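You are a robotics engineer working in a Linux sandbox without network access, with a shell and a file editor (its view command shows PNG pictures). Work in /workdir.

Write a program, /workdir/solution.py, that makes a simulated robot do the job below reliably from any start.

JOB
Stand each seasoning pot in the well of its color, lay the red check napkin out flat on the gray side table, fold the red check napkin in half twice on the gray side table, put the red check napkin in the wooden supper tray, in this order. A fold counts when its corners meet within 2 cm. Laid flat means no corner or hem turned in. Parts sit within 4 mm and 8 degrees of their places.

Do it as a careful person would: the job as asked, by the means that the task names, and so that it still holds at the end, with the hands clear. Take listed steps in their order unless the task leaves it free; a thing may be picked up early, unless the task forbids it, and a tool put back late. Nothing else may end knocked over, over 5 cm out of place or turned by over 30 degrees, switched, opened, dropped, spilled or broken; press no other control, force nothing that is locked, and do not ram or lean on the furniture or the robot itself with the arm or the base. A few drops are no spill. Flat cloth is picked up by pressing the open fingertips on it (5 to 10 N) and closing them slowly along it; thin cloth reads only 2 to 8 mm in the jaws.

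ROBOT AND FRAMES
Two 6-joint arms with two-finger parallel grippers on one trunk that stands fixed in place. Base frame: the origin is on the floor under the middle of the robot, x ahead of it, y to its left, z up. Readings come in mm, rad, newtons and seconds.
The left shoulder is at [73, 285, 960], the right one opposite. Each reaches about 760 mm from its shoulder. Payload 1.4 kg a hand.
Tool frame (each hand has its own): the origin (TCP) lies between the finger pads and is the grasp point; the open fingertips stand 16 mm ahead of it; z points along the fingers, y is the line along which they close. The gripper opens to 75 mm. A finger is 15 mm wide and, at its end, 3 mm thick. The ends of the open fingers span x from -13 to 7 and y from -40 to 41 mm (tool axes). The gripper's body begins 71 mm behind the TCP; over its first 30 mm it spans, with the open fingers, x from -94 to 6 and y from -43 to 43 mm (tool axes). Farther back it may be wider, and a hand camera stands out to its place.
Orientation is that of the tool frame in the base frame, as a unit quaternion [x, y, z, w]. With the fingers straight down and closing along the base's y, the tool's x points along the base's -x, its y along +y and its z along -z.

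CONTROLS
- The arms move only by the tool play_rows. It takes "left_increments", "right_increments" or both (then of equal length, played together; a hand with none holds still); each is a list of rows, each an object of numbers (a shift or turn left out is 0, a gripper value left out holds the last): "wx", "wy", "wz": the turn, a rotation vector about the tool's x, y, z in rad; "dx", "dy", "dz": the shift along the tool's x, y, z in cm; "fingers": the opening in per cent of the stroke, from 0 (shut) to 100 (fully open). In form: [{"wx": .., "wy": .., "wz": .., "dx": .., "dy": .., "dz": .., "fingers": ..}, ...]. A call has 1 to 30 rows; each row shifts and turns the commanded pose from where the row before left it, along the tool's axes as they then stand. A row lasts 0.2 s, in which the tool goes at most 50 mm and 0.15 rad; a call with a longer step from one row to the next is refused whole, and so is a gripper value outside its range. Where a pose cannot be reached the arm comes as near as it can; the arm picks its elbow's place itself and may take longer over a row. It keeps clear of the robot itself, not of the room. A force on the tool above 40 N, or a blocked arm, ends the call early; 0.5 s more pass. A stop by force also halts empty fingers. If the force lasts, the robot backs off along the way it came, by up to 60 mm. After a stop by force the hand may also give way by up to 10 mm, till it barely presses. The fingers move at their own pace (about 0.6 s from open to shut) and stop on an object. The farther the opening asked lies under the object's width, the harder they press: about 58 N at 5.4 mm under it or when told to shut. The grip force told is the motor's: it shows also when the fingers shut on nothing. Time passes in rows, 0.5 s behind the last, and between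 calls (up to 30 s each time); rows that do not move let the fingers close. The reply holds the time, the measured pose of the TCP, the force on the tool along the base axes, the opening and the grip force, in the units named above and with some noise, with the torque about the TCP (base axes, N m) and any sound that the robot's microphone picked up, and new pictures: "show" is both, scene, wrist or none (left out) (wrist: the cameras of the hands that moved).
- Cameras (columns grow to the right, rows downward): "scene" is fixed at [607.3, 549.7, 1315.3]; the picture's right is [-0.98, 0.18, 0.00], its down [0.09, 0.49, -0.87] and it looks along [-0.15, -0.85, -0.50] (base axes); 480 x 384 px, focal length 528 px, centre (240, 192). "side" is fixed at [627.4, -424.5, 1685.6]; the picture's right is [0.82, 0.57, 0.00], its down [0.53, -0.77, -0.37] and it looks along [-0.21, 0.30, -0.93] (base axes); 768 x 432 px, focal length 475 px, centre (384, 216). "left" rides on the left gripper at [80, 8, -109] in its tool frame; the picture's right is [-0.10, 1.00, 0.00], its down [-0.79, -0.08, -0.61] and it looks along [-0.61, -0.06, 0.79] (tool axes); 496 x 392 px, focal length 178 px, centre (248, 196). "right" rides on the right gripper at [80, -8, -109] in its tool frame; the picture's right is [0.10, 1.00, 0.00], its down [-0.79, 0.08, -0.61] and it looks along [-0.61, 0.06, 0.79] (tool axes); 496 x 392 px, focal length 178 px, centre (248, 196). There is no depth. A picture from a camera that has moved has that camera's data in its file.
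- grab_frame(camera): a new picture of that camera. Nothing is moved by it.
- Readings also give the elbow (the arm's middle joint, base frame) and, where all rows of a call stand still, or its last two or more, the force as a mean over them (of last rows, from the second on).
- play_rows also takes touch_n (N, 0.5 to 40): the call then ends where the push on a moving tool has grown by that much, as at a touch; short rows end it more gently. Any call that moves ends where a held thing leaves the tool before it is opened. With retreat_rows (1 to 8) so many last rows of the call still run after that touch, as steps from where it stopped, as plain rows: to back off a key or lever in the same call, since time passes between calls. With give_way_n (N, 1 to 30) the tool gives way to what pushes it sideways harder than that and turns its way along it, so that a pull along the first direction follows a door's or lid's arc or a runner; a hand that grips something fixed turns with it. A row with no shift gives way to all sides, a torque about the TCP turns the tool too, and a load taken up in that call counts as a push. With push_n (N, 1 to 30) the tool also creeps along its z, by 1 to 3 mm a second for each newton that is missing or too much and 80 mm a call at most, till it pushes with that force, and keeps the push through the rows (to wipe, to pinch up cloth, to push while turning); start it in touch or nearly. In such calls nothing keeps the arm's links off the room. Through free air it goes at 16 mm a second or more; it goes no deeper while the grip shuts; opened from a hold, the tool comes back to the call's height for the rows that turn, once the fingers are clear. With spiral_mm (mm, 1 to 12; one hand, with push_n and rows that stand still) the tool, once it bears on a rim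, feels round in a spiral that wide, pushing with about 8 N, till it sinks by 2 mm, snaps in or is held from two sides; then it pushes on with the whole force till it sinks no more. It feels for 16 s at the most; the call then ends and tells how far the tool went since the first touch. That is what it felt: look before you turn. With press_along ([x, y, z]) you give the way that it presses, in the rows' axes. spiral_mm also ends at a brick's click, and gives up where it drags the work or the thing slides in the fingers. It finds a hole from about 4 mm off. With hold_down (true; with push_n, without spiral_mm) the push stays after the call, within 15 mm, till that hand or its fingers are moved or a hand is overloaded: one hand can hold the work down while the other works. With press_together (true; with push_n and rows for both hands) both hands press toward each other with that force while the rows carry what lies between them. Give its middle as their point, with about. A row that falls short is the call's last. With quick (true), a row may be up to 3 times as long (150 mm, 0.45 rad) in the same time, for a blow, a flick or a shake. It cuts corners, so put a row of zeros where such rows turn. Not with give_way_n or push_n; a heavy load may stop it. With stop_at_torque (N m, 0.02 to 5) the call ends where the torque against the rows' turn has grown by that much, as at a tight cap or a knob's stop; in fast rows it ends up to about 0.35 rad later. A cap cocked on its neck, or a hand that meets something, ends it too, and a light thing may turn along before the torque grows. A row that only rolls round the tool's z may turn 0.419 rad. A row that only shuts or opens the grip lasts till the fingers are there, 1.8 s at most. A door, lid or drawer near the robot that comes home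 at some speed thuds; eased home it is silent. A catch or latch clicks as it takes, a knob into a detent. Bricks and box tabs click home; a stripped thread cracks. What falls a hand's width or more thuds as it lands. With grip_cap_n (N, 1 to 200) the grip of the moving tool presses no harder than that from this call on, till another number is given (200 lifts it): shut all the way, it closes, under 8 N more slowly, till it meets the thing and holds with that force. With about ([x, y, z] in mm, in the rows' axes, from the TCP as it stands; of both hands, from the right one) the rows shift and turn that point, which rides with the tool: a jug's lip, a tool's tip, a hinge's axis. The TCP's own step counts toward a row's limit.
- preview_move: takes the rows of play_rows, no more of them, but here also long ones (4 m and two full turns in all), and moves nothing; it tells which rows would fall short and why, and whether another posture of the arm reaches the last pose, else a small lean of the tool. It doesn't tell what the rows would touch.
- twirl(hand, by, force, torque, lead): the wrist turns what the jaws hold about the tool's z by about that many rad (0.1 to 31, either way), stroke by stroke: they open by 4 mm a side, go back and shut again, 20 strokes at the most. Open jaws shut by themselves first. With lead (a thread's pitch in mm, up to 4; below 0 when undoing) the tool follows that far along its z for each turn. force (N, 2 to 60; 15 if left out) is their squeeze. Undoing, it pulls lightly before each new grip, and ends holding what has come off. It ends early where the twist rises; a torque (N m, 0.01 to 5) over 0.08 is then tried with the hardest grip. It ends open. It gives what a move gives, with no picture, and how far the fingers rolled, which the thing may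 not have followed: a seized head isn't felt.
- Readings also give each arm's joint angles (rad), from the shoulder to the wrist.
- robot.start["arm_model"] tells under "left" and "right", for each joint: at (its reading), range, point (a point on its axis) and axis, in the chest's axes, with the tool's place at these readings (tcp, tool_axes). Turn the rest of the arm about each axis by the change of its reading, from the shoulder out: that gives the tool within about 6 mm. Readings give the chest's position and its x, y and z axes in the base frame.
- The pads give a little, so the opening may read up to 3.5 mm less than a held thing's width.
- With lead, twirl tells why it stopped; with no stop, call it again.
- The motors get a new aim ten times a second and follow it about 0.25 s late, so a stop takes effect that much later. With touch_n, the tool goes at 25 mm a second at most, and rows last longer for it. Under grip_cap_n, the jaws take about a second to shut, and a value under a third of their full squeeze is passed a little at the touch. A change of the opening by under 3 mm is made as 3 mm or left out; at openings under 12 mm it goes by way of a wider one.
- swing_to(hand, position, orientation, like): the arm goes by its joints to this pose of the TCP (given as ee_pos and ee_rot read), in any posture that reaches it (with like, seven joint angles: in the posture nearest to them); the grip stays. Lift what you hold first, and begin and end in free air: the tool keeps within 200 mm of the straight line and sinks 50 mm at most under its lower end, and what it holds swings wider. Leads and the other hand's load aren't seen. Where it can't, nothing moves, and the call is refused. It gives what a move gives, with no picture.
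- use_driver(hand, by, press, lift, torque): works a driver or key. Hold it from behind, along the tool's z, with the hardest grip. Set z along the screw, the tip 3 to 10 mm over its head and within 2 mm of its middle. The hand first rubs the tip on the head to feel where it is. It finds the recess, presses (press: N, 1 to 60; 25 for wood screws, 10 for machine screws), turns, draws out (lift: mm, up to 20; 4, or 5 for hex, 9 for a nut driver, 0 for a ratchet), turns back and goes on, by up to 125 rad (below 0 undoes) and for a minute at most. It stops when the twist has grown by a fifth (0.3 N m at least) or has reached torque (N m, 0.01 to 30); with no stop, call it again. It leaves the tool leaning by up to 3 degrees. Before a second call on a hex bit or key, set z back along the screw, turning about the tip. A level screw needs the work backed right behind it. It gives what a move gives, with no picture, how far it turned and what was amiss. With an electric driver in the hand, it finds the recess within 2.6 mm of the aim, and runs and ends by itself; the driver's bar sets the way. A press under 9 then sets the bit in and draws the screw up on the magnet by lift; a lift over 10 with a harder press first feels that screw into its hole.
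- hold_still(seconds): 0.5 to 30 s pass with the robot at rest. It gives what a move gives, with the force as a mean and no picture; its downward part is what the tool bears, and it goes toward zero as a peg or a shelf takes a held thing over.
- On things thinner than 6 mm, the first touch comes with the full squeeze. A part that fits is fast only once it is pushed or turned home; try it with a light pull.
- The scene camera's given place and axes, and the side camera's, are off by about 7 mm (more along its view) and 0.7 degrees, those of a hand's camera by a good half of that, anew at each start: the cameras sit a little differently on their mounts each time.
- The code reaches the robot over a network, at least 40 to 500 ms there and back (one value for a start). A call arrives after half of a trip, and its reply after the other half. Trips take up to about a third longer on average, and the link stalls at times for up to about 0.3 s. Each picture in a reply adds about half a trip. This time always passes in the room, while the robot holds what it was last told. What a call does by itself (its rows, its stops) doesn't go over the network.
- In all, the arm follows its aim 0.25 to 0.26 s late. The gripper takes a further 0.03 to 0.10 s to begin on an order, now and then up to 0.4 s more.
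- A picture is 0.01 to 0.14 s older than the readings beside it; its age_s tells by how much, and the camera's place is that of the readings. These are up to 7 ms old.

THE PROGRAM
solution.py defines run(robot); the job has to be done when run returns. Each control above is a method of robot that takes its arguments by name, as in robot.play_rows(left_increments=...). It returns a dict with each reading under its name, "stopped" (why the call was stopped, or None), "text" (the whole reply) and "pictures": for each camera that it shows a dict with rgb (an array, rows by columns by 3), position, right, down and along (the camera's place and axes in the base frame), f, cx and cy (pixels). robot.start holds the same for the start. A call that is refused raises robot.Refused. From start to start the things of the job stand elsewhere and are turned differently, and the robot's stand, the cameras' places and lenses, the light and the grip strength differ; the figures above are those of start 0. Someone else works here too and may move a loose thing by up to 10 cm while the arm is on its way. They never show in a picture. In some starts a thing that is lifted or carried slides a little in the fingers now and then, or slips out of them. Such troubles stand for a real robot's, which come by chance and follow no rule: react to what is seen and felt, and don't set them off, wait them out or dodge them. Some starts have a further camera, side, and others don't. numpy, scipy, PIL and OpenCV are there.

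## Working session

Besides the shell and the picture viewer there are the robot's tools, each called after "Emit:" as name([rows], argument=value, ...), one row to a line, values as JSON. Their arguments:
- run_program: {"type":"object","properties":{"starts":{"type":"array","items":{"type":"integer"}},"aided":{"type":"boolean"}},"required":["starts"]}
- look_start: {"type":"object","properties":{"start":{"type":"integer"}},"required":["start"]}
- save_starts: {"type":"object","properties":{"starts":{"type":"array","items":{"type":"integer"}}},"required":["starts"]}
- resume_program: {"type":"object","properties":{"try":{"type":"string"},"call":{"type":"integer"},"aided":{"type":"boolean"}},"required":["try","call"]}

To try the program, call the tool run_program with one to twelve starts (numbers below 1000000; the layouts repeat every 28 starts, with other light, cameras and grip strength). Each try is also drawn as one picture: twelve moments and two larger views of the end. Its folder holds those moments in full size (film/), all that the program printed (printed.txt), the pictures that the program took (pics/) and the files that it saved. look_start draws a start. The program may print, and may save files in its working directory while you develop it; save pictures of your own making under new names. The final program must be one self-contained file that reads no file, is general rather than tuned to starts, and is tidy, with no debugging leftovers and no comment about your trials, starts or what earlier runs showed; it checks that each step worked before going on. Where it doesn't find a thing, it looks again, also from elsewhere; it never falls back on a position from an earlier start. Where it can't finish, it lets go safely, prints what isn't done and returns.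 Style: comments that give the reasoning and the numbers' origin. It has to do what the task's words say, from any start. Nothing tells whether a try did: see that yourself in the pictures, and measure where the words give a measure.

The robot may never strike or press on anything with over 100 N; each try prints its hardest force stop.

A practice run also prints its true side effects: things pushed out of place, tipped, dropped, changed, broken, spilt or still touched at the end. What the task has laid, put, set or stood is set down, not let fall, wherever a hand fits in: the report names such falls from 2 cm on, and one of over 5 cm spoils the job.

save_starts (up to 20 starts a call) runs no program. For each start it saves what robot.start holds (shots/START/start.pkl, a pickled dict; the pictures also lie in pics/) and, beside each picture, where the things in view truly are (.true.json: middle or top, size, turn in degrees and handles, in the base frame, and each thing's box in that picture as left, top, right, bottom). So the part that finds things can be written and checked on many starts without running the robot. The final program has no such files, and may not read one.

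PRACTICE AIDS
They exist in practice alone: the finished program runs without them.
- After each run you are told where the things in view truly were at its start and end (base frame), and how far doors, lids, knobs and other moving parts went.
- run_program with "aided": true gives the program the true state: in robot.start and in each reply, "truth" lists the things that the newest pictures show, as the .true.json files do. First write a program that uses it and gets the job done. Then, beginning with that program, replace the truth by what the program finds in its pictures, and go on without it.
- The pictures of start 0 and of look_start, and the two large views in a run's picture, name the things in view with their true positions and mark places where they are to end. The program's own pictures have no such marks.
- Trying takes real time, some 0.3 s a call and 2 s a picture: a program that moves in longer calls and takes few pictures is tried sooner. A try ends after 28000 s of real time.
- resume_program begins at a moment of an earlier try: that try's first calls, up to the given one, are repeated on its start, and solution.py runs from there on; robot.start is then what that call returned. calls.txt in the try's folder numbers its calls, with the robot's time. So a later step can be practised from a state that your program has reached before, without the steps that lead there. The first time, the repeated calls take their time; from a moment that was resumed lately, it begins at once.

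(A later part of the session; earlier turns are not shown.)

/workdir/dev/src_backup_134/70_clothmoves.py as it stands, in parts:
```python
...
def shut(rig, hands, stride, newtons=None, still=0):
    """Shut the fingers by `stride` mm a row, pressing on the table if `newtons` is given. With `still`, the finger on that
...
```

```bash
cd /workdir/dev; cat > t100.py <<'EOF'
import glob,re,os,numpy as np
rows=[]
for d in sorted(glob.glob('/workdir/runs/134_*')+glob.glob('/workdir/runs/128_*')+glob.glob('/workdir/runs/125_*')):
    naps=[];shut=None;low=None
    for l in open(d+'/log.txt'):
        if l.startswith('NAP op'): naps.append(np.array(eval(re.search(r'\[\[.*?\]\]',l).group(0)),float)-[0,0,740])
        if l.startswith('   shut'): shut=np.array(eval(l[l.rindex('[['):].replace('[[[','[[')),float)
        if l.startswith('GAP 1'):
            a,b=naps[-2],naps[-1]; near=np.argsort(a[:,0])[:2]; far=np.argsort(a[:,0])[2:]
            near=near[np.argsort(-a[near,1])];far=far[np.argsort(-a[far,1])]
            s=''
            for n,f in zip(near,far):
                s+=f' | z near {a[n,2]:3.0f} far {a[f,2]:3.0f} side {np.linalg.norm(a[n,:2]-a[f,:2]):3.0f} shutz {shut[n,2]:3.0f} d {(b[n]-b[f]).astype(int).tolist()!s:15s} {np.linalg.norm(b[n]-b[f]):2.0f}'
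            rows.append((int(l.split()[2]),f'{os.path.basename(d)[9:]} wn {np.linalg.norm((a[near[0]]-a[near[1]])[:2]):3.0f} wf {np.linalg.norm((a[far[0]]-a[far[1]])[:2]):3.0f} -> {np.linalg.norm((b[near[0]]-b[near[1]])[:2]):3.0f} {np.linalg.norm((b[far[0]]-b[far[1]])[:2]):3.0f}'+s))
for g,s in sorted(rows): print(g,s)
EOF
python3 t100.py
```

```text
6 179 wn 285 wf 291 -> 289 292 | z near   2 far   1 side 294 shutz  26 d [-4, -5, 1]      6 | z near -10 far   8 side 286 shutz  25 d [-3, -2, 1]      4
8 173 wn 282 wf 291 -> 286 289 | z near  -1 far   8 side 290 shutz  25 d [-1, 0, 5]       5 | z near   4 far   4 side 287 shutz  28 d [-7, 3, 0]       8
8 184 wn 285 wf 282 -> 286 284 | z near   1 far   5 side 295 shutz  27 d [-3, -1, 7]      8 | z near -10 far   1 side 289 shutz  26 d [1, -3, 6]       7
9 169 wn 296 wf 287 -> 291 288 | z near  -3 far   2 side 293 shutz  30 d [2, -4, 0]       4 | z near  -5 far   1 side 291 shutz  31 d [-4, -7, 5]      9
9 170 wn 269 wf 287 -> 276 283 | z near  -5 far  13 side 290 shutz  28 d [3, -3, 1]       4 | z near  17 far   7 side 280 shutz  31 d [-8, 4, 1]       9
9 190 wn 291 wf 286 -> 288 281 | z near  -7 far   3 side 288 shutz  28 d [-3, 0, 7]       8 | z near -10 far   1 side 289 shutz  28 d [-3, -7, 4]      9
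10 196 wn 286 wf 291 -> 285 291 | z near   2 far   1 side 296 shutz  27 d [0, -10, 1]     10 | z near  -9 far   1 side 289 shutz  25 d [-4, -4, 5]      8
10 199 wn 283 wf 295 -> 288 295 | z near  11 far   1 side 287 shutz  27 d [-3, -9, 1]     10 | z near  -5 far   1 side 287 shutz  29 d [4, -2, 1]       5
12 198 wn 288 wf 278 -> 279 276 | z near  -1 far   1 side 292 shutz  29 d [10, -7, 0]     12 | z near  -9 far   1 side 281 shutz  31 d [6, -10, 2]     12
13 180 wn 276 wf 279 -> 277 281 | z near -11 far   1 side 289 shutz  26 d [-10, -4, 8]    13 | z near  -9 far  10 side 283 shutz  23 d [0, -1, 1]       1
13 193 wn 286 wf 288 -> 286 285 | z near   9 far   8 side 287 shutz  28 d [10, -9, -1]    13 | z near  -7 far   1 side 292 shutz  25 d [1, -10, 3]     10
14 175 wn 278 wf 293 -> 282 292 | z near   6 far   1 side 291 shutz  24 d [-10, -10, 1]   14 | z near   2 far  11 side 288 shutz  26 d [-12, 0, -2]    12
15 164 wn 286 wf 295 -> 291 291 | z near  -1 far   1 side 293 shutz  24 d [4, -8, 2]       9 | z near  12 far   1 side 287 shutz  26 d [-13, -8, 0]    15
17 166 wn 270 wf 291 -> 275 291 | z near  -3 far   3 side 284 shutz  26 d [3, -16, 5]     17 | z near   1 far   1 side 288 shutz  27 d [-5, 0, 0]       5
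17 172 wn 283 wf 280 -> 280 285 | z near  -7 far   3 side 292 shutz  27 d [0, -4, 11]     12 | z near  -3 far   2 side 283 shutz  17 d [-8, 1, 15]     17
17 176 wn 285 wf 290 -> 282 292 | z near   4 far   1 side 289 shutz  18 d [5, -16, 0]     17 | z near  -6 far  11 side 288 shutz  29 d [1, -6, 0]       6
17 178 wn 278 wf 283 -> 282 284 | z near   6 far   1 side 293 shutz  29 d [16, -5, 0]     17 | z near -14 far  13 side 280 shutz  30 d [-5, -2, 14]    15
17 185 wn 288 wf 291 -> 282 290 | z near   8 far   1 side 292 shutz  23 d [11, -13, 0]    17 | z near  -1 far   1 side 289 shutz  25 d [5, -5, 0]       7
19 167 wn 287 wf 293 -> 278 289 | z near -10 far   2 side 289 shutz  34 d [13, -14, 0]    19 | z near -17 far   5 side 282 shutz  20 d [-13, -3, 12]   18
19 176 wn 277 wf 289 -> 277 292 | z near   7 far   1 side 279 shutz  15 d [-6, -18, 1]    19 | z near  -8 far  13 side 287 shutz  27 d [0, -3, 1]       3
20 175 wn 286 wf 287 -> 277 287 | z near   1 far   1 side 291 shutz  26 d [11, -9, 0]     14 | z near -13 far   4 side 281 shutz  17 d [-14, 3, 14]    20
21 172 wn 282 wf 288 -> 283 284 | z near  -3 far   1 side 290 shutz  29 d [16, 3, 14]     21 | z near  -4 far   2 side 292 shutz  21 d [-5, 4, 12]     14
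23 189 wn 278 wf 290 -> 273 293 | z near  14 far   1 side 284 shutz  13 d [-14, -18, 0]   23 | z near   8 far   1 side 287 shutz  28 d [6, 3, 0]        7
24 186 wn 282 wf 288 -> 285 287 | z near  -2 far   1 side 292 shutz  33 d [19, -14, 3]    24 | z near  -2 far   1 side 286 shutz  32 d [2, -11, 2]     11
24 197 wn 288 wf 290 -> 263 289 | z near  -9 far   2 side 291 shutz  28 d [4, -5, 0]       6 | z near   8 far   1 side 291 shutz  13 d [-9, 22, 1]     24
25 167 wn 283 wf 291 -> 277 288 | z near  -7 far   1 side 289 shutz  33 d [20, -15, 0]    25 | z near -14 far   4 side 289 shutz  18 d [-10, -4, 12]   16
```

```bash
cd /workdir; ls; wc -l src/*; cat src/80_fold.py src/85_napkin.py
```

```text
__pycache__
cache
dev
m_scene0.png
m_scene1.png
m_side0.png
m_side1.png
pics
runs
shots
solution.py
src
start0
summ.py
summ2.py
v.png
v1.png
v2.png
v3.png
   195 src/10_geometry.py
   101 src/20_view.py
   234 src/30_calib.py
   245 src/40_rig.py
   167 src/50_potsight.py
   204 src/55_pots.py
   251 src/60_clothsight.py
   306 src/70_clothmoves.py
   210 src/72_scoop.py
   393 src/75_spread.py
   173 src/80_fold.py
    84 src/85_napkin.py
    33 src/90_run.py
  2596 total


# --------------------------------------------------------- folding the napkin
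# The ways of the fingertips (x, height, tilt of the fingers towards the robot). Going up, they draw the
# far end within reach. Going down, x counts from that end, and the last stretch is steep, so that
# the lower half is not dragged along.
FOLD_RISE = ((-256, 60, -15), (-260, 158, -5), (-232, 138, 0))
FOLD_DESCENT = ((-100, 88, 15), (-60, 52, 28), (-40, 26, 38), (-35, 6, 40))
FAR_END = -88.0
# Where each hand aims (x, y), counted from the far end: these cancel the mean misses of the corners.
# In the second fold the inner layer has the shorter way round the crease, and gains 11 mm on the outer one.
# The first fold leaves that layer half of this behind, which is to its right. The second one lays
# the upper half a little too far, since the pinch that draws the napkin into the tray takes some of it back.
FOLD_AIMS = {1: {"left": (-2, -1), "right": (11, -1)}, 2: {"left": (7, 4), "right": (7, 4)}}
STRIP_MIDDLE, SQUARE_MIDDLE = (-112, 340), (-82, 317)


class Folding(Sheet):
    """A sheet whose near end is to be laid on its far one."""

    def __init__(self, rig, sight):
        super().__init__(rig, sight)
        self.insets["right"] -= 5   # it takes the hem that much farther in than it is told to

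    def onward(self, rig, points, push):
        return carrying(rig, on_line(rig, points, push), FOLD_RISE) + carrying(rig, on_line(rig, points, FAR_END), FOLD_DESCENT, True)

    def far_end(self, rig):
        """Where each hand has to go to meet the far end. Each looks for itself, which cancels most of its errors."""
        ends, tips = self.abreast(CHECK * CHECKS), on_line(rig, {hand: tip(rig, hand) for hand in SIDE}, FAR_END)
        number, shifts = 1 if self.half_width > 7 else 2, {}
        for hand in SIDE if number == 1 else ["left"]:   # the second fold has all corners on the left
            shift, misfit = self.sight.shift_in(rig.look(hand), ends[hand], tips[hand] - ends[hand], 28)
            LOG('   far', hand, within(rig.room, ends[hand] + shift), misfit)
            if misfit < 0.2:
                shifts[hand] = shift
        ends = {hand: within(rig.room, end + shifts.get(hand, shifts.get(OTHER[hand], tips[hand] - end))) for hand, end in ends.items()}
        # The hands keep their distance, and take up the slack of 3 per cent that a hem has on the table.
        apart = {hand: sign * 1.03 * span(rig) / 2 for hand, sign in SIDE.items()}
        middle = np.mean([ends[hand][1] - apart[hand] for hand in shifts or SIDE])
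        return {hand: place(rig.room, at(FOLD_AIMS[number][hand], 0) + [ends[hand][0], middle + apart[hand], CLOTH_Z]) for hand in SIDE}

    def carry(self, rig, way):
        """Carry the near end over to the far one."""
        follow(rig, way[:len(FOLD_RISE)], step=12)
        DEBUG_SYM(rig, 'apex')
        way = held_way(rig, carrying(rig, self.far_end(rig), FOLD_DESCENT, True), 20) or way[len(FOLD_RISE):]
        follow(rig, way[:-1], step=10)
        DEBUG_SYM(rig, 'over')
        errors = {hand: way[-2][hand][0] - rig.tool(hand)[0] for hand in SIDE}
        LOG('   errors', errors, [ANGLES(R) for p, R in way[-1].values()])
        follow(rig, [{hand: (p + errors[hand], R) for hand, (p, R) in way[-1].items()}], step=6)
        DEBUG_SYM(rig, 'down')
        laid = {hand: rig.goal(hand) for hand in SIDE}
        comb_out(rig)
        self.pat(rig, laid)

    def pat(self, rig, laid):
        """The corners beside the fingers may still stand up. Shut fingertips that come down at a slant lay them forward."""
        rig.rise(SIDE, 18, step=12)
        DEBUG_SYM(rig, 'combed')
        way = [{hand: (p + rot_z(rig.room[2]) @ [x, SIDE[hand] * y, z], R) for hand, (p, R) in laid.items()}
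               for x, y, z in ((12, 0, 30), (2, 2, 16), (23, 8, -9), (23, 8, 10))]
        if all(rig.slack(hand, pose) > 0 and rig.clearance(hand, pose, 14) > 0 for poses in way for hand, pose in poses.items()):
            rig.go(paths(way[:1]), step=15, opening=0)
            if any(holds_cloth(rig, hand) for hand in SIDE):   # the hem has clung to a finger, and is back in the grip
                LOG('   clung')
                follow(rig, [{hand: (p + 8 * ahead(rig) + 3 * UP, R) for hand, (p, R) in laid.items()}], step=7)
                return comb_out(rig)
            follow(rig, way[1:3], step=7)
            DEBUG_SYM(rig, 'pressed')
            follow(rig, way[3:], step=7)
            DEBUG_SYM(rig, 'patted')


def fold(rig, sight, two_layers):
    """One step towards the next fold. False if it cannot be made. One layer reads 1.5 to 1.9 in the fingers, and two mostly more."""
    scooping = Scooping(rig, Folding(rig, sight), 1.95 * two_layers)
    return scooping.plan() < BARRED and scooping.run()


def swivel(rig, sight, lines, margin, turn, goal):
    """Slide the napkin by its ends in one of the directions `lines`. False if that is out of reach."""
    inner = on_table(rig, sight.xy[cv2.erode(sight.cloth, disc(int(margin * 4 / 3)), borderValue=0) > 0])
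    pairs = [{hand: at(inner[(SIDE[hand] * inner @ towards(line)[:2]).argmax()], CLOTH_Z) for hand in SIDE}
             for line in lines if len(inner)]
    way = cheapest(slide_way(rig, pins, at(sight.points.mean(0), CLOTH_Z), turn, place(rig.room, at(goal, CLOTH_Z))) for pins in pairs)
    return way and slide(rig, way)


def turn_strip(rig, sight):
    """Bring the once folded napkin's length in line with the table's depth, by its leading corners."""
    patch = sight.patches[0]
    middle, left = patch.frame(90)
    lengthwise = left if patch.steps_across(left) > 13 else -patch.frame(0)[1]
    line = bearing(lengthwise @ patch.around(middle, 5)[1]) % 360
    LOG('OP turn', round(line))
    return swivel(rig, sight, [line + 45, line + 25], 34, 180 + np.degrees(rig.room[2]) - line, STRIP_MIDDLE)


def turn_square(rig, sight, turn):
    """Turn the folded napkin under the open fingertips of one hand."""
    hand, centre, goal = "right", at(sight.points.mean(0), CLOTH_Z + 6), place(rig.room, at(SQUARE_MIDDLE, CLOTH_Z + 6))
    ways = [[tip_pose(centre + s * (goal - centre), aim(first + s * turn, lean)) for s in np.linspace(0, 1, 10)]
            for first in range(-150, 60, 10) for lean in (3, 10, 18)]
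    way = max(ways, key=lambda way: min(min(rig.slack(hand, pose), rig.clearance(hand, pose) / 60, 0.4) for pose in way) + way[0][1][2, 2] * -1)
    LOG('OP spin', turn, ANGLES(way[0][1]), min(rig.slack(hand, pose) for pose in way))
    rig.travel(hand, (way[0][0] + 70 * UP, way[0][1]), opening=72)
    touch(rig, hand, centre, way[0][1], 72, 5)
    sunk = way[0][0][2] - rig.tool(hand)[0][2] + 5
    rig.move({hand: [(way[0][0] + 12 * UP, way[0][1])]}, step=10)
    follow(rig, [{hand: (p - sunk * UP, R)} for p, R in way], step=9)
    withdraw(rig, [hand])
    return True


def lift_clear(rig, hand):
    """After a push the command lies some way under the table. It is known again once the hand has come free."""
    for mm in (16, 6, 6, 6):
        if rig.touched[hand] < np.inf:
            p, R = rig.goal(hand)
            follow(rig, [{hand: (p + mm * UP, R)}], step=12)


def to_tray(rig, sight, out, bite=35.0):
    """Take the folded napkin by the middle of its last crease, which faces `out`, and draw it over the rim into the tray.
    It stays low and the fingers do not tilt, so that its layers keep their hold on each other."""
    hand, opening, centre = "right", bite + 10, at(sight.points.mean(0), CLOTH_Z + 1)
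    start = centre + (sight.reach(centre, out) - bite + opening / 2) * out
    (x, y, _), first = within(rig.cal.tray, start), bearing(out) - np.degrees(rig.cal.tray[2])
    # Each step has x, y, height and the way that the crease faces.
    steps = [(x + 10, y - 10, 13, first), (BAY[0] - 15, 230, 13, -45), (BAY[0] + 8, 195, 15, -70)]
    steps += [(BAY[0] + more, y, z, -90) for more, y, z in ((8, 165, 26), (5, 135, 42), (0, 70, 42), (0, 0, 30))]

    def plan_to(end):
        stations = [Station({hand: place(rig.cal.tray, [x, y, CLOTH_Z + z])}, rot_z(np.radians(heading + 90) + rig.cal.tray[2]), 8)
                    for x, y, z, heading in steps + [(BAY[0], end + 12, 19, -90), (BAY[0], end, 12, -90)]]
        return plan_way(rig, [Station({hand: start}, rot_z(np.radians(bearing(out) + 90)), 100, {hand: 50 * UP})] + stations, opening)

    # The napkin trails the fingers by 140 mm, and its end has to come off the compartment's wall.
    plan = plan_to(-68) or plan_to(-56)
    LOG('OP tray', x, y, first, plan and (round(plan[0]), within(rig.cal.tray, plan[1][-1][hand][0]).round(), [ANGLES(p[hand][1]) for p in plan[1]]))
    if not plan:
        return False
    R = plan[1][0][hand][1]
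    rig.travel(hand, tip_pose(start + 70 * UP, R), opening=opening)
    touch(rig, hand, start, R, opening, 6)
    shut(rig, [hand], 8, 6, still=-np.sign(R[:, 1] @ out))   # the inner finger would draw the top layer along
    LOG('   w', rig.opening(hand))
    DEBUG_SYM(rig, 'pinched')
    taken = holds_cloth(rig, hand)
    if taken:
        lift_clear(rig, hand)
        follow(rig, plan[1][1:], step=12)
    DEBUG_SYM(rig, 'in')
    let_go(rig, [hand], 24)
    return taken


def survey_bay(rig):
    """The tray's large compartment, and the table up to a hand's width before it."""
    poses = [rig.vantage("right", place(rig.cal.tray, BAY + offset), 950, heading, 5) for offset, heading in (([0, 50, 0], 10), ([20, -20, 0], 0))]
    rig.grip({"right": 75})
    views = [rig.look_from("right", pose) for pose in poses if pose]
    rig.park("right")
    return Sight(views, *(place(rig.cal.tray, BAY + corner) for corner in ([-112, -125, 0], [125, 190, 0])), TRAY_FLOOR_Z + 5)


def lies_in_bay(rig, sight):
    """The tray's wood and shadows blur the outline, and the pinch has left a ridge, so this asks less than on the table."""
    inside = abs(within(rig.cal.tray, np.c_[sight.points, 0 * sight.points[:, 0]]) - BAY)[:, :2] < BAY_HALF + 5
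    LOG('   bay', len(sight.patches[0].nodes) if sight.patches else 0, round(sight.share, 3), inside.all(1).mean().round(3))
    return bool(sight.patches) and len(sight.patches[0].nodes) > 44 and 0.21 < sight.share < 0.335 and inside.all(1).mean() > 0.95


# ------------------------------------------------------------------- the job
PATIENCE = 11       # steps without a new fold after which the napkin is spread afresh; a failed one counts twice
TIME_LIMIT = 5000   # s


class Napkin:
    """The napkin's way from the heap into the tray. Each step begins with a new look, which also checks the step before."""

    def __init__(self, rig):
        self.rig, self.spreader = rig, Spreader(rig)
        self.folds = None    # since it was last seen lying flat; None if it has to be spread
        self.steps = 0       # since `folds` last changed
        self.crease = None   # the bearing that the second crease should have

    def judge(self, sight):
        folds = count_folds(sight)
        if lies_flat(sight):
            folds = 0
        elif self.folds is None or folds not in (self.folds, self.folds + 1):
            folds = None
        elif folds > self.folds and DEBUG_GAP(self.rig, folds, overhang(sight, folds)) > 11 + 8 * ramp(self.rig.reading["t"] / TIME_LIMIT, 0.5, 0.9):
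            folds = None   # less is asked when there is little time to do it again
        self.steps = self.steps + 1 if folds == self.folds else 0
        self.folds = folds if self.steps < PATIENCE else None
        if self.folds == 2:
            self.crease = bearing(side_facing(sight, self.crease if self.steps else 180))
        if count_folds(sight) and self.steps == 0:
            self.spreader = Spreader(self.rig)

    def step(self):
        """True once it lies folded in the tray."""
        rig = self.rig
        sight = survey_cloth(rig)
        DEBUG_STATE(rig, self, sight)
        if not sight.checked or sight.share < 0.08:
            sight = survey_bay(rig)
            DEBUG_STATE(rig, self, sight, 'bay')
            if self.folds == 2 and lies_in_bay(rig, sight):
                return True
            self.folds = None
            if not (sight.checked and fetch(rig, sight)):
                raise Trouble("the napkin is not to be seen, or out of reach")
            return False
        self.judge(sight)
        DEBUG_JUDGED(rig, self, sight)
        if self.folds is None:
            self.spreader.step(sight)
        elif not self.advance(sight):
            self.steps += 1
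            self.spreader.patience -= 2
            self.folds = self.folds or None   # a missed hem may have been turned in
        return False

    def advance(self, sight):
        """False if the next step could not be made."""
        rig, patch = self.rig, sight.patches[0]
        if self.folds < 2:
            lengthwise = patch.steps_across(patch.frame(0)[1]) > 13
            return fold(rig, sight, self.folds == 1 and self.steps < 4) if lengthwise else turn_strip(rig, sight)
        # The hand draws the napkin by its crease, so that has to face the tray.
        facing = wrap(self.crease - np.degrees(rig.cal.tray[2]))
        if -110 < facing < -32 and self.steps != 5:
            return to_tray(rig, sight, towards(self.crease))
        self.crease += 0.65 * wrap(-45 - facing)   # it follows the hand by 40 to 90 per cent
        return turn_square(rig, sight, wrap(-45 - facing))


def stow_napkin(rig):
    napkin, troubles, free = Napkin(rig), 0, True
    while rig.reading["t"] < TIME_LIMIT and troubles < 6 and not DEBUG_LATE(napkin):
        try:
            if not free:
                set_down(rig)
                free = True
            if napkin.step():
                return
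            troubles = max(troubles - 0.5, 0)
        except (Trouble, rig.robot.Refused) as trouble:
            DEBUG_TROUBLE(trouble)
            troubles, free = troubles + 1, False
            napkin.steps += 1
    raise Trouble("the napkin is not " + {None: "laid flat", 0: "folded", 1: "folded twice", 2: "in the tray"}[napkin.folds])
```

```bash
cd /workdir; cat src/90_run.py; cat dev/t99.py; cat dev/build.py; cat dev/ed.py
```

```text
def attempt(rig, step, *arguments):
    """Do a step. Returns a list with what has kept it from being done, if anything has."""
    try:
        step(rig, *arguments)
        return []
    except (Trouble, rig.robot.Refused) as trouble:
        return [str(trouble)]


def run(robot):
    rig = Rig(robot)
    undone = attempt(rig, Rig.calibrate)
    if undone:
        print("Not done: nothing has been moved, because", undone[0])
        return
    for todo in (COLOURS, [], []):
        undone = attempt(rig, seat_pots, todo)
        if not undone:
            break
        attempt(rig, free_pot_hand)
    # The pots come first; but the napkin can also be done without them, if the hand has come free.
    if holds_pot(rig) and rig.handled:
        undone.append("the napkin has not been touched")
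    else:
        undone = attempt(rig, stow_napkin)
        if undone:
            attempt(rig, set_down)
        undone += attempt(rig, seat_pots, [])   # the work beside them may have unseated one
        attempt(rig, free_pot_hand)
    attempt(rig, Rig.park_both)
    print("Not done: " + "; ".join(undone) if undone else "Done: the pots are in their wells, and the folded napkin is in the tray.")
from sights import *
import multiprocessing as mp
def off(sight, side, depth):
    patch = sight.patches[0]
    (middle, step), aside = patch.frame(0), patch.frame(side)[1]
    corner = middle + patch.steps_across(step) / 2 * step + patch.steps_across(aside) / 2 * aside
    due = (np.floor(corner + (step + aside) / 2) % 2 == 0).sum()
    p = patch.around(corner + depth * (step + aside), 1.5)[0]
    return float(sight.read(sight.stripes, p + np.mgrid[-1:2, -1:2].reshape(2, -1).T * 1.0).mean() - due)
def one(w):
    r,op,g=w
    for tag,S,nn in surveys([r],op+'$'):
        f=int(g[1]); p=S.patches[0]
        return f"{tag:14s} f{f} gap {g[2]:>3s} over {overhang(S,f):3.0f} steps {p.steps_across(p.frame(0)[1])},{p.steps_across(p.frame(90)[1])} " + '  '.join(' '.join('%5.2f'%off(S,s,d) for d in (.45,.6,.72)) for s in ((90,-90) if f==1 else (90,)))
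jobs=[]
for d in sorted(glob.glob('/workdir/runs/134_*')+glob.glob('/workdir/runs/128_*')+glob.glob('/workdir/runs/125_*')):
    op=None
    for l in open(d+'/log.txt'):
        if l.startswith('NAP'): op=l.split()[1]
        if l.startswith('GAP'): jobs.append((os.path.basename(d),op,l.split()))
print(len(jobs))
with mp.Pool(2) as P: R=[x for x in P.map(one,jobs,1) if x]
print('\n'.join(sorted(R,key=lambda s:(s[15:17],int(s[22:25])))))
import glob,sys
files=sorted(glob.glob('/workdir/src/[0-8]*.py'))+(sys.argv[1:] or ['/workdir/src/90_run.py'])
open('/workdir/solution.py','w').write(''.join(open(f).read() for f in files))
class Ed:
    def __init__(s, f): s.f = '/workdir/src/' + f; s.s = open(s.f).read()
    def sub(s, a, b, all=False):
        assert a in s.s, a
        s.s = s.s.replace(a, b) if all else s.s.replace(a, b, 1); s.save(); return s
    def cut(s, a, b, new=''):
        i = s.s.index(a); j = s.s.index(b, i) if b else len(s.s); s.s = s.s[:i] + new + s.s[j:]; s.save(); return s
    def save(s): open(s.f, 'w').write(s.s)
```

```bash
cd /workdir; cat src/72_scoop.py src/55_pots.py
```

```text
# ------------------------------------------------- taking a hem by its faces
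# A pinch leaves a ridge and a curled corner. But a hem that has been slid over the table's edge
# can be taken by its faces, and stays as smooth as it was.
OVERHANG = 18.0          # a longer end droops too steeply
INSET = 22.0              # of the fingers from the corners
SCOOP_OPENING = 73.0
COMB = 36.0              # the hem is 20 mm deep in the fingers, and has to come out at their tips
NEAREST_EDGE = 212.0      # base x. The robot keeps the open fingers that far from its trunk, and 2 mm more per degree of tilt.


def abreast(rig, points, tilt, care, combs=False):
    """A station for a hem that runs along the table's edge, with the fingers tilted towards the robot."""
    return Station(points, rot_z(rig.room[2]) @ rot_y(np.radians(tilt)) @ rot_z(np.pi / 2), care,
                   {hand: 0.8 * COMB * ahead(rig) for hand in points if combs})


def carrying(rig, origins, way, exact=False):
    """Stations along a way of (x, height, tilt), which counts from each hand's origin on the table. The tilt matters most down there."""
    return [abreast(rig, {hand: at(p, CLOTH_Z + z) + x * ahead(rig) for hand, p in origins.items()}, tilt,
                    2 + (18 if exact else 4) * ramp(z, 60, 20), exact and z < 8) for x, z, tilt in way]


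def on_line(rig, points, x):
    return {hand: place(rig.room, [x, within(rig.room, p)[1], CLOTH_Z]) for hand, p in points.items()}


def comb_out(rig):
    """Let go of a hem that stands up in the fingers. They comb it forward as they leave, or it might fall back."""
    # The finger that goes ahead has to be 6 mm higher than the other, or it would drag the hem along.
    openings, poses = {hand: 6 / np.clip(abs(rig.goal(hand)[1][2, 1]), 0.2, 0.43) for hand in SIDE}, {}
    rig.grip(openings)
    for hand in SIDE:
        p, R = rig.goal(hand)
        ends = [(p + share * COMB * ahead(rig) + 8 * UP, R) for share in (1, 0.85, 0.7, 0.5)]
        poses[hand] = next((end for end in ends if rig.slack(hand, end) > 0.02 and rig.clearance(hand, end, openings[hand]) > 0), (p, R))
        LOG('   combed', hand, round(np.linalg.norm(poses[hand][0] - p)), round(openings[hand]))
    follow(rig, [poses], step=7)


class Scoop:
    """A way of getting under these edges: with the fingers at this tilt, which `push` the end back before they shut."""

    def __init__(self, rig, edges, tilt, push, onward):
        self.rig, self.edges, self.tilt, self.push = rig, edges, tilt, push
        # The outer fingertip goes under the drooping end, as far as the inner one can stay over the table.
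        self.low = -min(30, 0.88 * SCOOP_OPENING * np.sin(np.radians(-tilt)))
        self.last = 21 + push - max(tilt + 28, 0) / 4
        ends = [abreast(rig, {hand: self.point(hand, *end) for hand in SIDE}, tilt, 3000) for end in ((-4, self.low), (17 + push, 3, 0))]
        self.cost, self.way = plan_way(rig, ends + onward(rig, edges, push), 40) or (BARRED, None)

    def point(self, hand, x, z, opening=SCOOP_OPENING):
        """The point between the fingertips when the outer one is at this x and z from the cloth's edge."""
        tilt = np.radians(-self.tilt)
        return self.edges[hand] + rot_z(self.rig.room[2]) @ [x + opening / 2 * np.cos(tilt), 0, z + opening / 2 * np.sin(tilt)]

    def pose(self, hand, *place):
        return tip_pose(self.point(hand, *place), self.way[0][hand][1])

    def descent(self, hand):
        return [self.pose(hand, *place) for place in ((-5, 30), (-7, 8), (-7, max(self.low, -8)), (3, self.low))]

    def ascent(self, hand, face):
        """Up the table's `face`, and only then in. The end clings to the finger, and would be turned under if that came in low."""
        return [self.pose(hand, min(face - gap, most), max(z, self.low))
                for gap, most, z in ((5, 14, self.low), (4, 14, -10), (3, 18, 2))] + [self.pose(hand, self.last, 5)]


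class Sheet:
    """The upper layer of the open or once folded napkin, when it lies lengthwise to the robot."""

    def __init__(self, rig, sight):
        self.sight, self.patch = sight, sight.patches[0]
        (self.middle, self.left), (_, self.ahead) = self.patch.frame(90), self.patch.frame(0)
        self.half_width = self.patch.steps_across(self.left) / 2 + 1
        self.insets = dict.fromkeys(SIDE, INSET)
        # Lines of junctions may be lost at either end. On the table the near end shows how far the cloth goes on.
        # Over the edge it droops out of sight, and is taken to overhang as it should, or more if nothing is lost at the far end.
        steps = self.patch.steps_across(self.ahead)
        (first, way), (last, _) = (self.patch.around(self.middle + sign * steps / 2 * self.ahead) for sign in (-1, 1))
        way, inside = self.ahead @ way, within(rig.room, at(first, 0))[0] - TABLE_FRONT
        beyond = sight.reach(first, -way) if inside > 25 else inside + OVERHANG + 10 * (sight.reach(last, way) < 21)
        lost = np.clip(round(beyond / CHECK - 1), 0, max(CHECKS - 2 - steps, 0))
        self.middle = self.middle + (CHECKS / 2 - steps / 2 - 1 - lost) * self.ahead

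    def abreast(self, depth):
        """A point for each hand, this deep in from the near end."""
        return {hand: at(self.patch.around(self.middle + (depth / CHECK - CHECKS / 2) * self.ahead
                                           + sign * (self.half_width - self.insets[hand] / CHECK) * self.left)[0], CLOTH_Z)
                for hand, sign in SIDE.items()}


class Scooping:
    """Taking the end of a `piece` of napkin with both hands, or first sliding it to where that can be done.
    The piece tells its points by `abreast`, the stations that follow by `onward`, and goes on by `carry`."""

    overrun, slid = 0.0, False   # by how much slides have taken the end too far, and whether the last step was one

    def __init__(self, rig, piece, least=0.0):
        self.rig, self.piece, self.edges = rig, piece, piece.abreast(0)
        self.least = least   # what the left hand has to read when it holds the end
        self.sliding = self.scooping = self.miss = None
        # Where the end has to lie. A table that is close to the trunk leaves room for little overhang.
        self.x = max(TABLE_FRONT - OVERHANG, NEAREST_EDGE - rig.room[0])

    def plan_scoop(self, edges, ask=False):
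        """The steepest scoop that has room, or None. From close by, the robot can be asked about its trunk."""
        rig = self.rig
        for tilt, push in ((-36, 0), (-28, 0), (-25, 0), (-21, 0), (-21, 10), (-15, 12), (-12, 20), (-5, 20)):
            if min(p[0] for p in edges.values()) > NEAREST_EDGE - 2 * tilt - 14 - 8 * ask:
                scoop = Scoop(rig, edges, tilt, push, self.piece.onward)
                if scoop.cost < 400 and (not ask or rig.allows({hand: scoop.descent(hand) for hand in SIDE}, 1.5)):
                    scoop.cost += 3 * (max(tilt + 28, 0) + push)
                    return scoop
        return None

    def pins(self, depths):
        """Points at one of these depths behind the edges by which the napkin can be slid, or None."""
        sight, chord = self.piece.sight, unit(self.edges["left"] - self.edges["right"])
        inner, pins = cv2.erode(sight.cloth, disc(13)), {}
        for hand, sign in SIDE.items():
            points = [self.piece.abreast(depth)[hand] - sign * more * chord for depth in depths for more in (0, 15, 30)]
            pins[hand] = next((p for p in points if sight.read(inner, p[None])[0] > 0.5 and len(on_table(self.rig, p[None, :2]))), None)
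        return None if any(pin is None for pin in pins.values()) else pins

    def plan_return(self):
        """The way that draws the end back onto the table, which also straightens it. Cloth can be pulled, but not pushed."""
        middle = sum(self.edges.values()) / 2
        pins = filter(None, (self.pins(depths) for depths in ((240, 200, 160, 120, 80), (160, 120, 80))))
        return cheapest(slide_way(self.rig, points, middle, 0, middle + 45 * ahead(self.rig)) for points in pins)

    def plan(self):
        """Plan the next step, and return its cost."""
        rig, edges = self.rig, self.edges
        short = [within(rig.room, p)[0] - self.x for p in edges.values()]
        if -10 < min(short) and max(short) < 7:
            self.scooping = self.plan_scoop(edges)
            if self.scooping:
                return self.scooping.cost / 3
        if min(short) < 12:   # so short a slide would only take up the slack
            self.sliding, self.miss = self.plan_return(), -np.mean(short)
            return 140 if self.sliding else BARRED
        chord, pins, best = edges["left"] - edges["right"], self.pins((60, 80, 45)), BARRED
        width, turn = np.linalg.norm(chord), wrap(bearing(ahead(rig)) + 90 - bearing(chord))
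        if abs(turn) > 55 or not pins:
            return BARRED
        for y in (313, 335, 352) if width > 180 else (300, 340, 380):
            goals = {hand: place(rig.room, [self.x, y + sign * width / 2, CLOTH_Z]) for hand, sign in SIDE.items()}
            sliding = slide_way(rig, pins, sum(edges.values()) / 2, turn, sum(goals.values()) / 2 + self.overrun * ahead(rig))
            scooping = sliding and self.plan_scoop(goals)
            cost = sliding[0] + scooping.cost + 0.7 * abs(y - 313) if scooping else BARRED
            if cost < best:
                best, self.sliding = cost, sliding[1]
        return best / 3 + 80 + 0.6 * abs(turn) if self.sliding else BARRED

    def scoop(self):
        """Pass the outer fingers under the overhanging end, lift it on them and shut. True if both hands hold it."""
        rig, edges, error = self.rig, {}, {}
        for hand, edge in self.edges.items():
            rig.travel(hand, self.scooping.pose(hand, -2, 50), opening=SCOOP_OPENING)
            shift, misfit = self.piece.sight.shift_in(rig.look(hand), edge + 45 * ahead(rig))
            LOG('   close', hand, shift[:2], round(misfit, 2))
            # The slanting view misjudges the shift along the edge.
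            edges[hand] = edge + (misfit < 0.25) * (shift @ ahead(rig)) * ahead(rig)
        scoop = self.scooping = self.plan_scoop(edges, ask=True)
        if not scoop:
            LOG('OP noroom')
            return False
        LOG('   tilt', scoop.tilt, scoop.push, round(scoop.cost))
        rig.go({hand: scoop.descent(hand) for hand in SIDE}, step=10)
        for hand in SIDE:
            rig.settle(hand, scoop.descent(hand)[-1], 1.2)
            error[hand] = rig.goal(hand)[0] - scoop.descent(hand)[-1][0]
        DEBUG_SYM(rig, 'low')
        # What the close look found is the hand's own error, and holds for the table's edge as well.
        rig.move({hand: [(p + error[hand], R) for p, R in scoop.ascent(hand, TABLE_FRONT - within(rig.room, edge)[0])]
                  for hand, edge in self.edges.items()}, step=5)
        if any(np.linalg.norm(rig.goal(hand)[0] - error[hand] - rig.tool(hand)[0]) > 8 for hand in SIDE):
            LOG('OP caught')
            return False   # a finger has caught on the table's edge
        for opening in (45, 25, 10, 0):
            poses = {hand: scoop.pose(hand, scoop.last, 5, opening) for hand in SIDE}
            rig.move({hand: [(p + error[hand], R)] for hand, (p, R) in poses.items()}, step=5, opening=opening)
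        shut(rig, SIDE, 5)
        DEBUG_SYM(rig, 'shut')
        return all(holds_cloth(rig, hand) for hand in SIDE) and rig.opening("left") > self.least

    def run(self):
        """False if the end could not be taken."""
        rig = self.rig
        LOG('OP', 'scoop' + type(self.piece).__name__ if self.scooping else 'slide', [within(rig.room, p)[:2].round().tolist() for p in self.edges.values()], self.scooping and (round(self.scooping.cost), (self.scooping.tilt, self.scooping.push), [ANGLES(R) for p, R in self.scooping.way[0].values()]))
        if self.slid and self.miss:
            Scooping.overrun = np.clip(self.overrun + 0.5 * self.miss, -5, 10)
            LOG('   overrun', self.overrun)
        Scooping.slid = not (self.scooping or self.miss)
        if not self.scooping:
            return slide(rig, self.sliding)
        way = self.scoop() and held_way(rig, self.piece.onward(rig, {hand: tip(rig, hand) for hand in SIDE}, self.scooping.push), 20)
        if not way:
            LOG('OP undo')
            let_go(rig, SIDE, max(30, rig.opening("left")))
            rig.park_both()
            way = self.plan_return()
            if way:
                slide(rig, way)
            return False
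        self.piece.carry(rig, way)
        withdraw(rig, SIDE, 65)
        return True


# -------------------------------------------------------------- seating pots
POT_HAND = "right"   # the tray and all places where pots stand are within its reach
GRIP_DEPTH = 6.0     # of the TCP under the cap's dome: the fingertips stay above the tray's rim
CARRY_Z = 817.0      # of a carried pot's foot: over the other pots (802) and the heaped napkin


def well_top(rig, colour):
    """Where the cap of a seated pot is."""
    return place(rig.cal.tray, at(WELLS[COLOURS.index(colour)], TRAY_FLOOR_Z + CAP_HEIGHT))


def survey_pots(rig, colours, height):
    """Look over the whole free table for these pots."""
    spots = ((-200, -50, -15), (-190, 90, 0), (-180, 230, 15), (-150, 370, 35), (-30, 340, 30), (-40, 210, 15))
    poses = [rig.vantage(POT_HAND, place(rig.room, [x, y, TABLE_Z + CAP_HEIGHT]), height, heading, 5)
             for x, y, heading in spots]
    rig.grip({POT_HAND: 75})
    views = [rig.look_from(POT_HAND, pose) for pose in poses[::-1] if pose]
    for colour in colours:
        rig.pots.pop(colour, None)
    rig.pots.update(find_pots(views, rig.cal.tray, colours))


def plan_pot(rig, colour):
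    """How to hold a pot: a merit and the hand's orientations at the pot and at its well. Both have
    the same lean, so that the pot stays upright. Upright fingers are the most exact, but beside
    the wall only a hand that leans towards it has room. None if there is no room at all."""
    plans = []
    for lean in range(0, 49, 8):
        ends = []
        for top, opening, enough in ((rig.pots[colour], 52, 18), (well_top(rig, colour), 44, 9)):
            options = [(-99, 0)]
            for heading in range(-120, 121, 15):
                poses = [(top + (z - GRIP_DEPTH) * UP, aim(heading, lean)) for z in (0, 25, 77)]
                if min(rig.slack(POT_HAND, pose) for pose in poses[::2]) > 0.1:
                    gap = min(rig.clearance(POT_HAND, pose, opening, colour) for pose in poses)
                    options.append((min(gap, enough) - abs(heading) / 90, heading))
            ends.append(max(options))
        if min(ends)[0] > 2:
            plans.append((ends[0][0] + ends[1][0] - lean / 16, aim(ends[0][1], lean), aim(ends[1][1], lean)))
    return max(plans, key=lambda plan: plan[0], default=None)


def holds_pot(rig):
    return 28 < rig.opening(POT_HAND) < 38   # a pot reads 33


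def pick_pot(rig, colour, R):
    """Take the pot by its cap and lift it. Returns where its foot is in the tool frame, or None."""
    top = rig.pots[colour]
    rig.travel(POT_HAND, (top + (77 - GRIP_DEPTH) * UP, R), opening=52)
    # Look from close by: that is more exact, and the pot may have been moved meanwhile.
    fits = []
    for height in (71, 45):
        rig.go({POT_HAND: [(top + height * UP, R)]})
        fits.append(fit_cap(rig.look(POT_HAND), colour, top))
        top = top if fits[-1] is None else fits[-1]
    if all(fit is None for fit in fits):
        rig.rise([POT_HAND], 40)
        return None
    rig.pots[colour] = top
    rig.go({POT_HAND: [(top + 30 * UP, R)]})
    rig.settle(POT_HAND, (top + 30 * UP, R), 1.5)
    if not rig.move({POT_HAND: [(rig.goal(POT_HAND)[0] - (30 + GRIP_DEPTH) * UP, R)]}, step=12):
        rig.grip({POT_HAND: 0}, grip_cap_n=35)
    if not holds_pot(rig):
        rig.grip({POT_HAND: 52})
        rig.rise([POT_HAND], 77, step=20)
        return None
    p, R = rig.tool(POT_HAND)
    foot = R.T @ (at(top, TABLE_Z) - p) * [1, 0, 1]   # the closing fingers have centred it
    del rig.pots[colour]
    rig.move({POT_HAND: [(rig.goal(POT_HAND)[0] + (CARRY_Z - TABLE_Z) * UP, R)]}, step=15)
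    return foot


def look_at_tray(rig, hand):
    """Fit the tray in a new picture of this hand. It is light and may have slid, and leaving
    it some freedom also takes up what the hand strays in just this posture."""
    view = rig.look(hand)
    if holds_pot(rig):
        view.hide(view.tool[0] + np.array([[x, y, z] for x in (-22, 22) for y in (-22, 22) for z in (-50, 15)]))
    rig.cal.loosen_tray(3)
    if not rig.cal.see_tray(view):
        LOG('   tray not fitted', getattr(view, 'stats', None))
        rig.cal.loosen_tray(20)
        rig.cal.see_tray(view, rough=True)
    return view


def let_pot_go(rig):
    """Open just enough to clear the neighbours, and rise."""
    rig.grip({POT_HAND: 44})
    rig.rise([POT_HAND], 75, step=15)


def stand_pot(rig, pose):
    """Stand the held pot on the table, where the hand has this pose."""
    rig.travel(POT_HAND, (pose[0] + (CARRY_Z - TABLE_Z) * UP, pose[1]), step=25)
    rig.move({POT_HAND: [(pose[0] + 20 * UP, pose[1])]}, step=12)
    rig.press(POT_HAND, [{}] * 12, 4)
    let_pot_go(rig)


def put_pot(rig, colour, R, foot, origin):
    """Carry the held pot to its well and seat it. If it won't go in, stand it where it was."""
    def pose(z):
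        return at(well_top(rig, colour), z) - R @ foot, R

    def foot_z():
        p, R = rig.tool(POT_HAND)
        return (p + R @ foot)[2]

    def sink(mm):
        rig.move({POT_HAND: [(rig.goal(POT_HAND)[0] - mm * UP, R)]}, step=5)
        LOG('   foot', round(foot_z(), 1), rig.reading['right_ft_force'])

    try:
        rig.travel(POT_HAND, pose(CARRY_Z), step=25)
    except Trouble:
        if not holds_pot(rig):
            return False
        raise
    for feel_round in (False, True):
        look_at_tray(rig, POT_HAND)
        if not holds_pot(rig) or rig.move({POT_HAND: [pose(RING_Z + 7)]}, step=12):
            break
        rig.settle(POT_HAND, pose(RING_Z + 7))
        DEBUG_HOVER(rig, colour, pose(RING_Z + 7), foot)
        # The arm gives by about 1 mm for each newton, so a pot that meets the ring bears lightly.
        sink(15)
        if foot_z() < RING_Z - 2.5:
            sink(foot_z() - TRAY_FLOOR_Z)
        elif feel_round:
            rig.press(POT_HAND, [{}] * 6, 6, spiral_mm=7)
        if holds_pot(rig) and foot_z() < RING_Z - 7:   # the well is 17 deep
            let_pot_go(rig)
            return True
        rig.rise([POT_HAND], CARRY_Z - foot_z(), step=15)
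    if holds_pot(rig):
        stand_pot(rig, origin)
    return False


def unseated_pots(rig):
    """The colours whose cap does not show over its well, seen from two sides if need be."""
    missing = list(COLOURS)
    for heading in (0, -25):
        pose = rig.vantage(POT_HAND, place(rig.cal.tray, [WELLS[0, 0], 0, 800]), 910, heading, 0)
        if missing and pose:
            rig.travel(POT_HAND, pose, opening=75)
            view = look_at_tray(rig, POT_HAND)
            fits = {colour: fit_cap(view, colour, well_top(rig, colour)) for colour in missing}
            LOG('check', {c: None if f is None else (f - well_top(rig, c))[:2].round(1).tolist() for c, f in fits.items()})
            missing = [colour for colour, fit in fits.items()
                       if fit is None or np.linalg.norm(fit - well_top(rig, colour)) > 5]
    return missing


def free_pot_hand(rig):
    """After any trouble with a pot: stand it on the table if it is still held, and take the hand away."""
    if rig.handled and holds_pot(rig):
        p, R = rig.tool(POT_HAND)
        spots = [p] + [place(rig.room, [x, y, 0]) for x in (-200, -170, -230) for y in range(-100, 101, 40)]
        poses = [(at(spot, TABLE_Z + CAP_HEIGHT - GRIP_DEPTH), R) for spot in spots
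                 if (abs(within(rig.cal.tray, spot)[:2]) > TRAY_HALF + POT_RADIUS + 5).any()]
        p, R = max(poses, key=lambda pose: min(rig.clearance(POT_HAND, pose, 44), 200 * rig.slack(POT_HAND, pose), 15))
        stand_pot(rig, (p, R))
    rig.rise([POT_HAND], max(CARRY_Z + CAP_HEIGHT - rig.tool(POT_HAND)[0][2], 0), step=15)
    rig.handled = None
    rig.grip({POT_HAND: 75}, grip_cap_n=200)


def seat_pots(rig, todo):
    """Seat the pots of these colours, and any others that turn out not to be in their wells."""
    todo, lost = list(todo), True
    for attempt in range(12):
        if not todo:
            todo = unseated_pots(rig)
            if not todo:
                rig.handled = None
                rig.grip({POT_HAND: 75}, grip_cap_n=200)
                return rig.park(POT_HAND)
            lost = True
        if lost:
            survey_pots(rig, todo, 930 - 20 * (attempt % 3))
            LOG('survey', {c: p[:2].round().tolist() for c, p in rig.pots.items() if c in todo})
        plans = [(plan_pot(rig, colour), colour) for colour in todo if colour in rig.pots]
        # The pot with most room goes first, which makes room for the others.
        plans = sorted((plan for plan in plans if plan[0]), key=lambda plan: -plan[0][0])
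        lost = True
        if plans:
            (_, R_pot, R_well), colour = plans[0]
            rig.handled = colour
            LOG('plan', colour, [ANGLES(R) for R in (R_pot, R_well)])
            foot = pick_pot(rig, colour, R_pot)
            origin = (rig.goal(POT_HAND)[0] - (CARRY_Z - TABLE_Z) * UP, R_pot)
            if foot is not None and put_pot(rig, colour, R_well, foot, origin):
                todo.remove(colour)
                rig.pots[colour], lost = well_top(rig, colour), False
            LOG('done', colour, foot is not None, not lost, rig.reading['t'])
    raise Trouble("not seated: the " + ", ".join(todo) + " pot")
```

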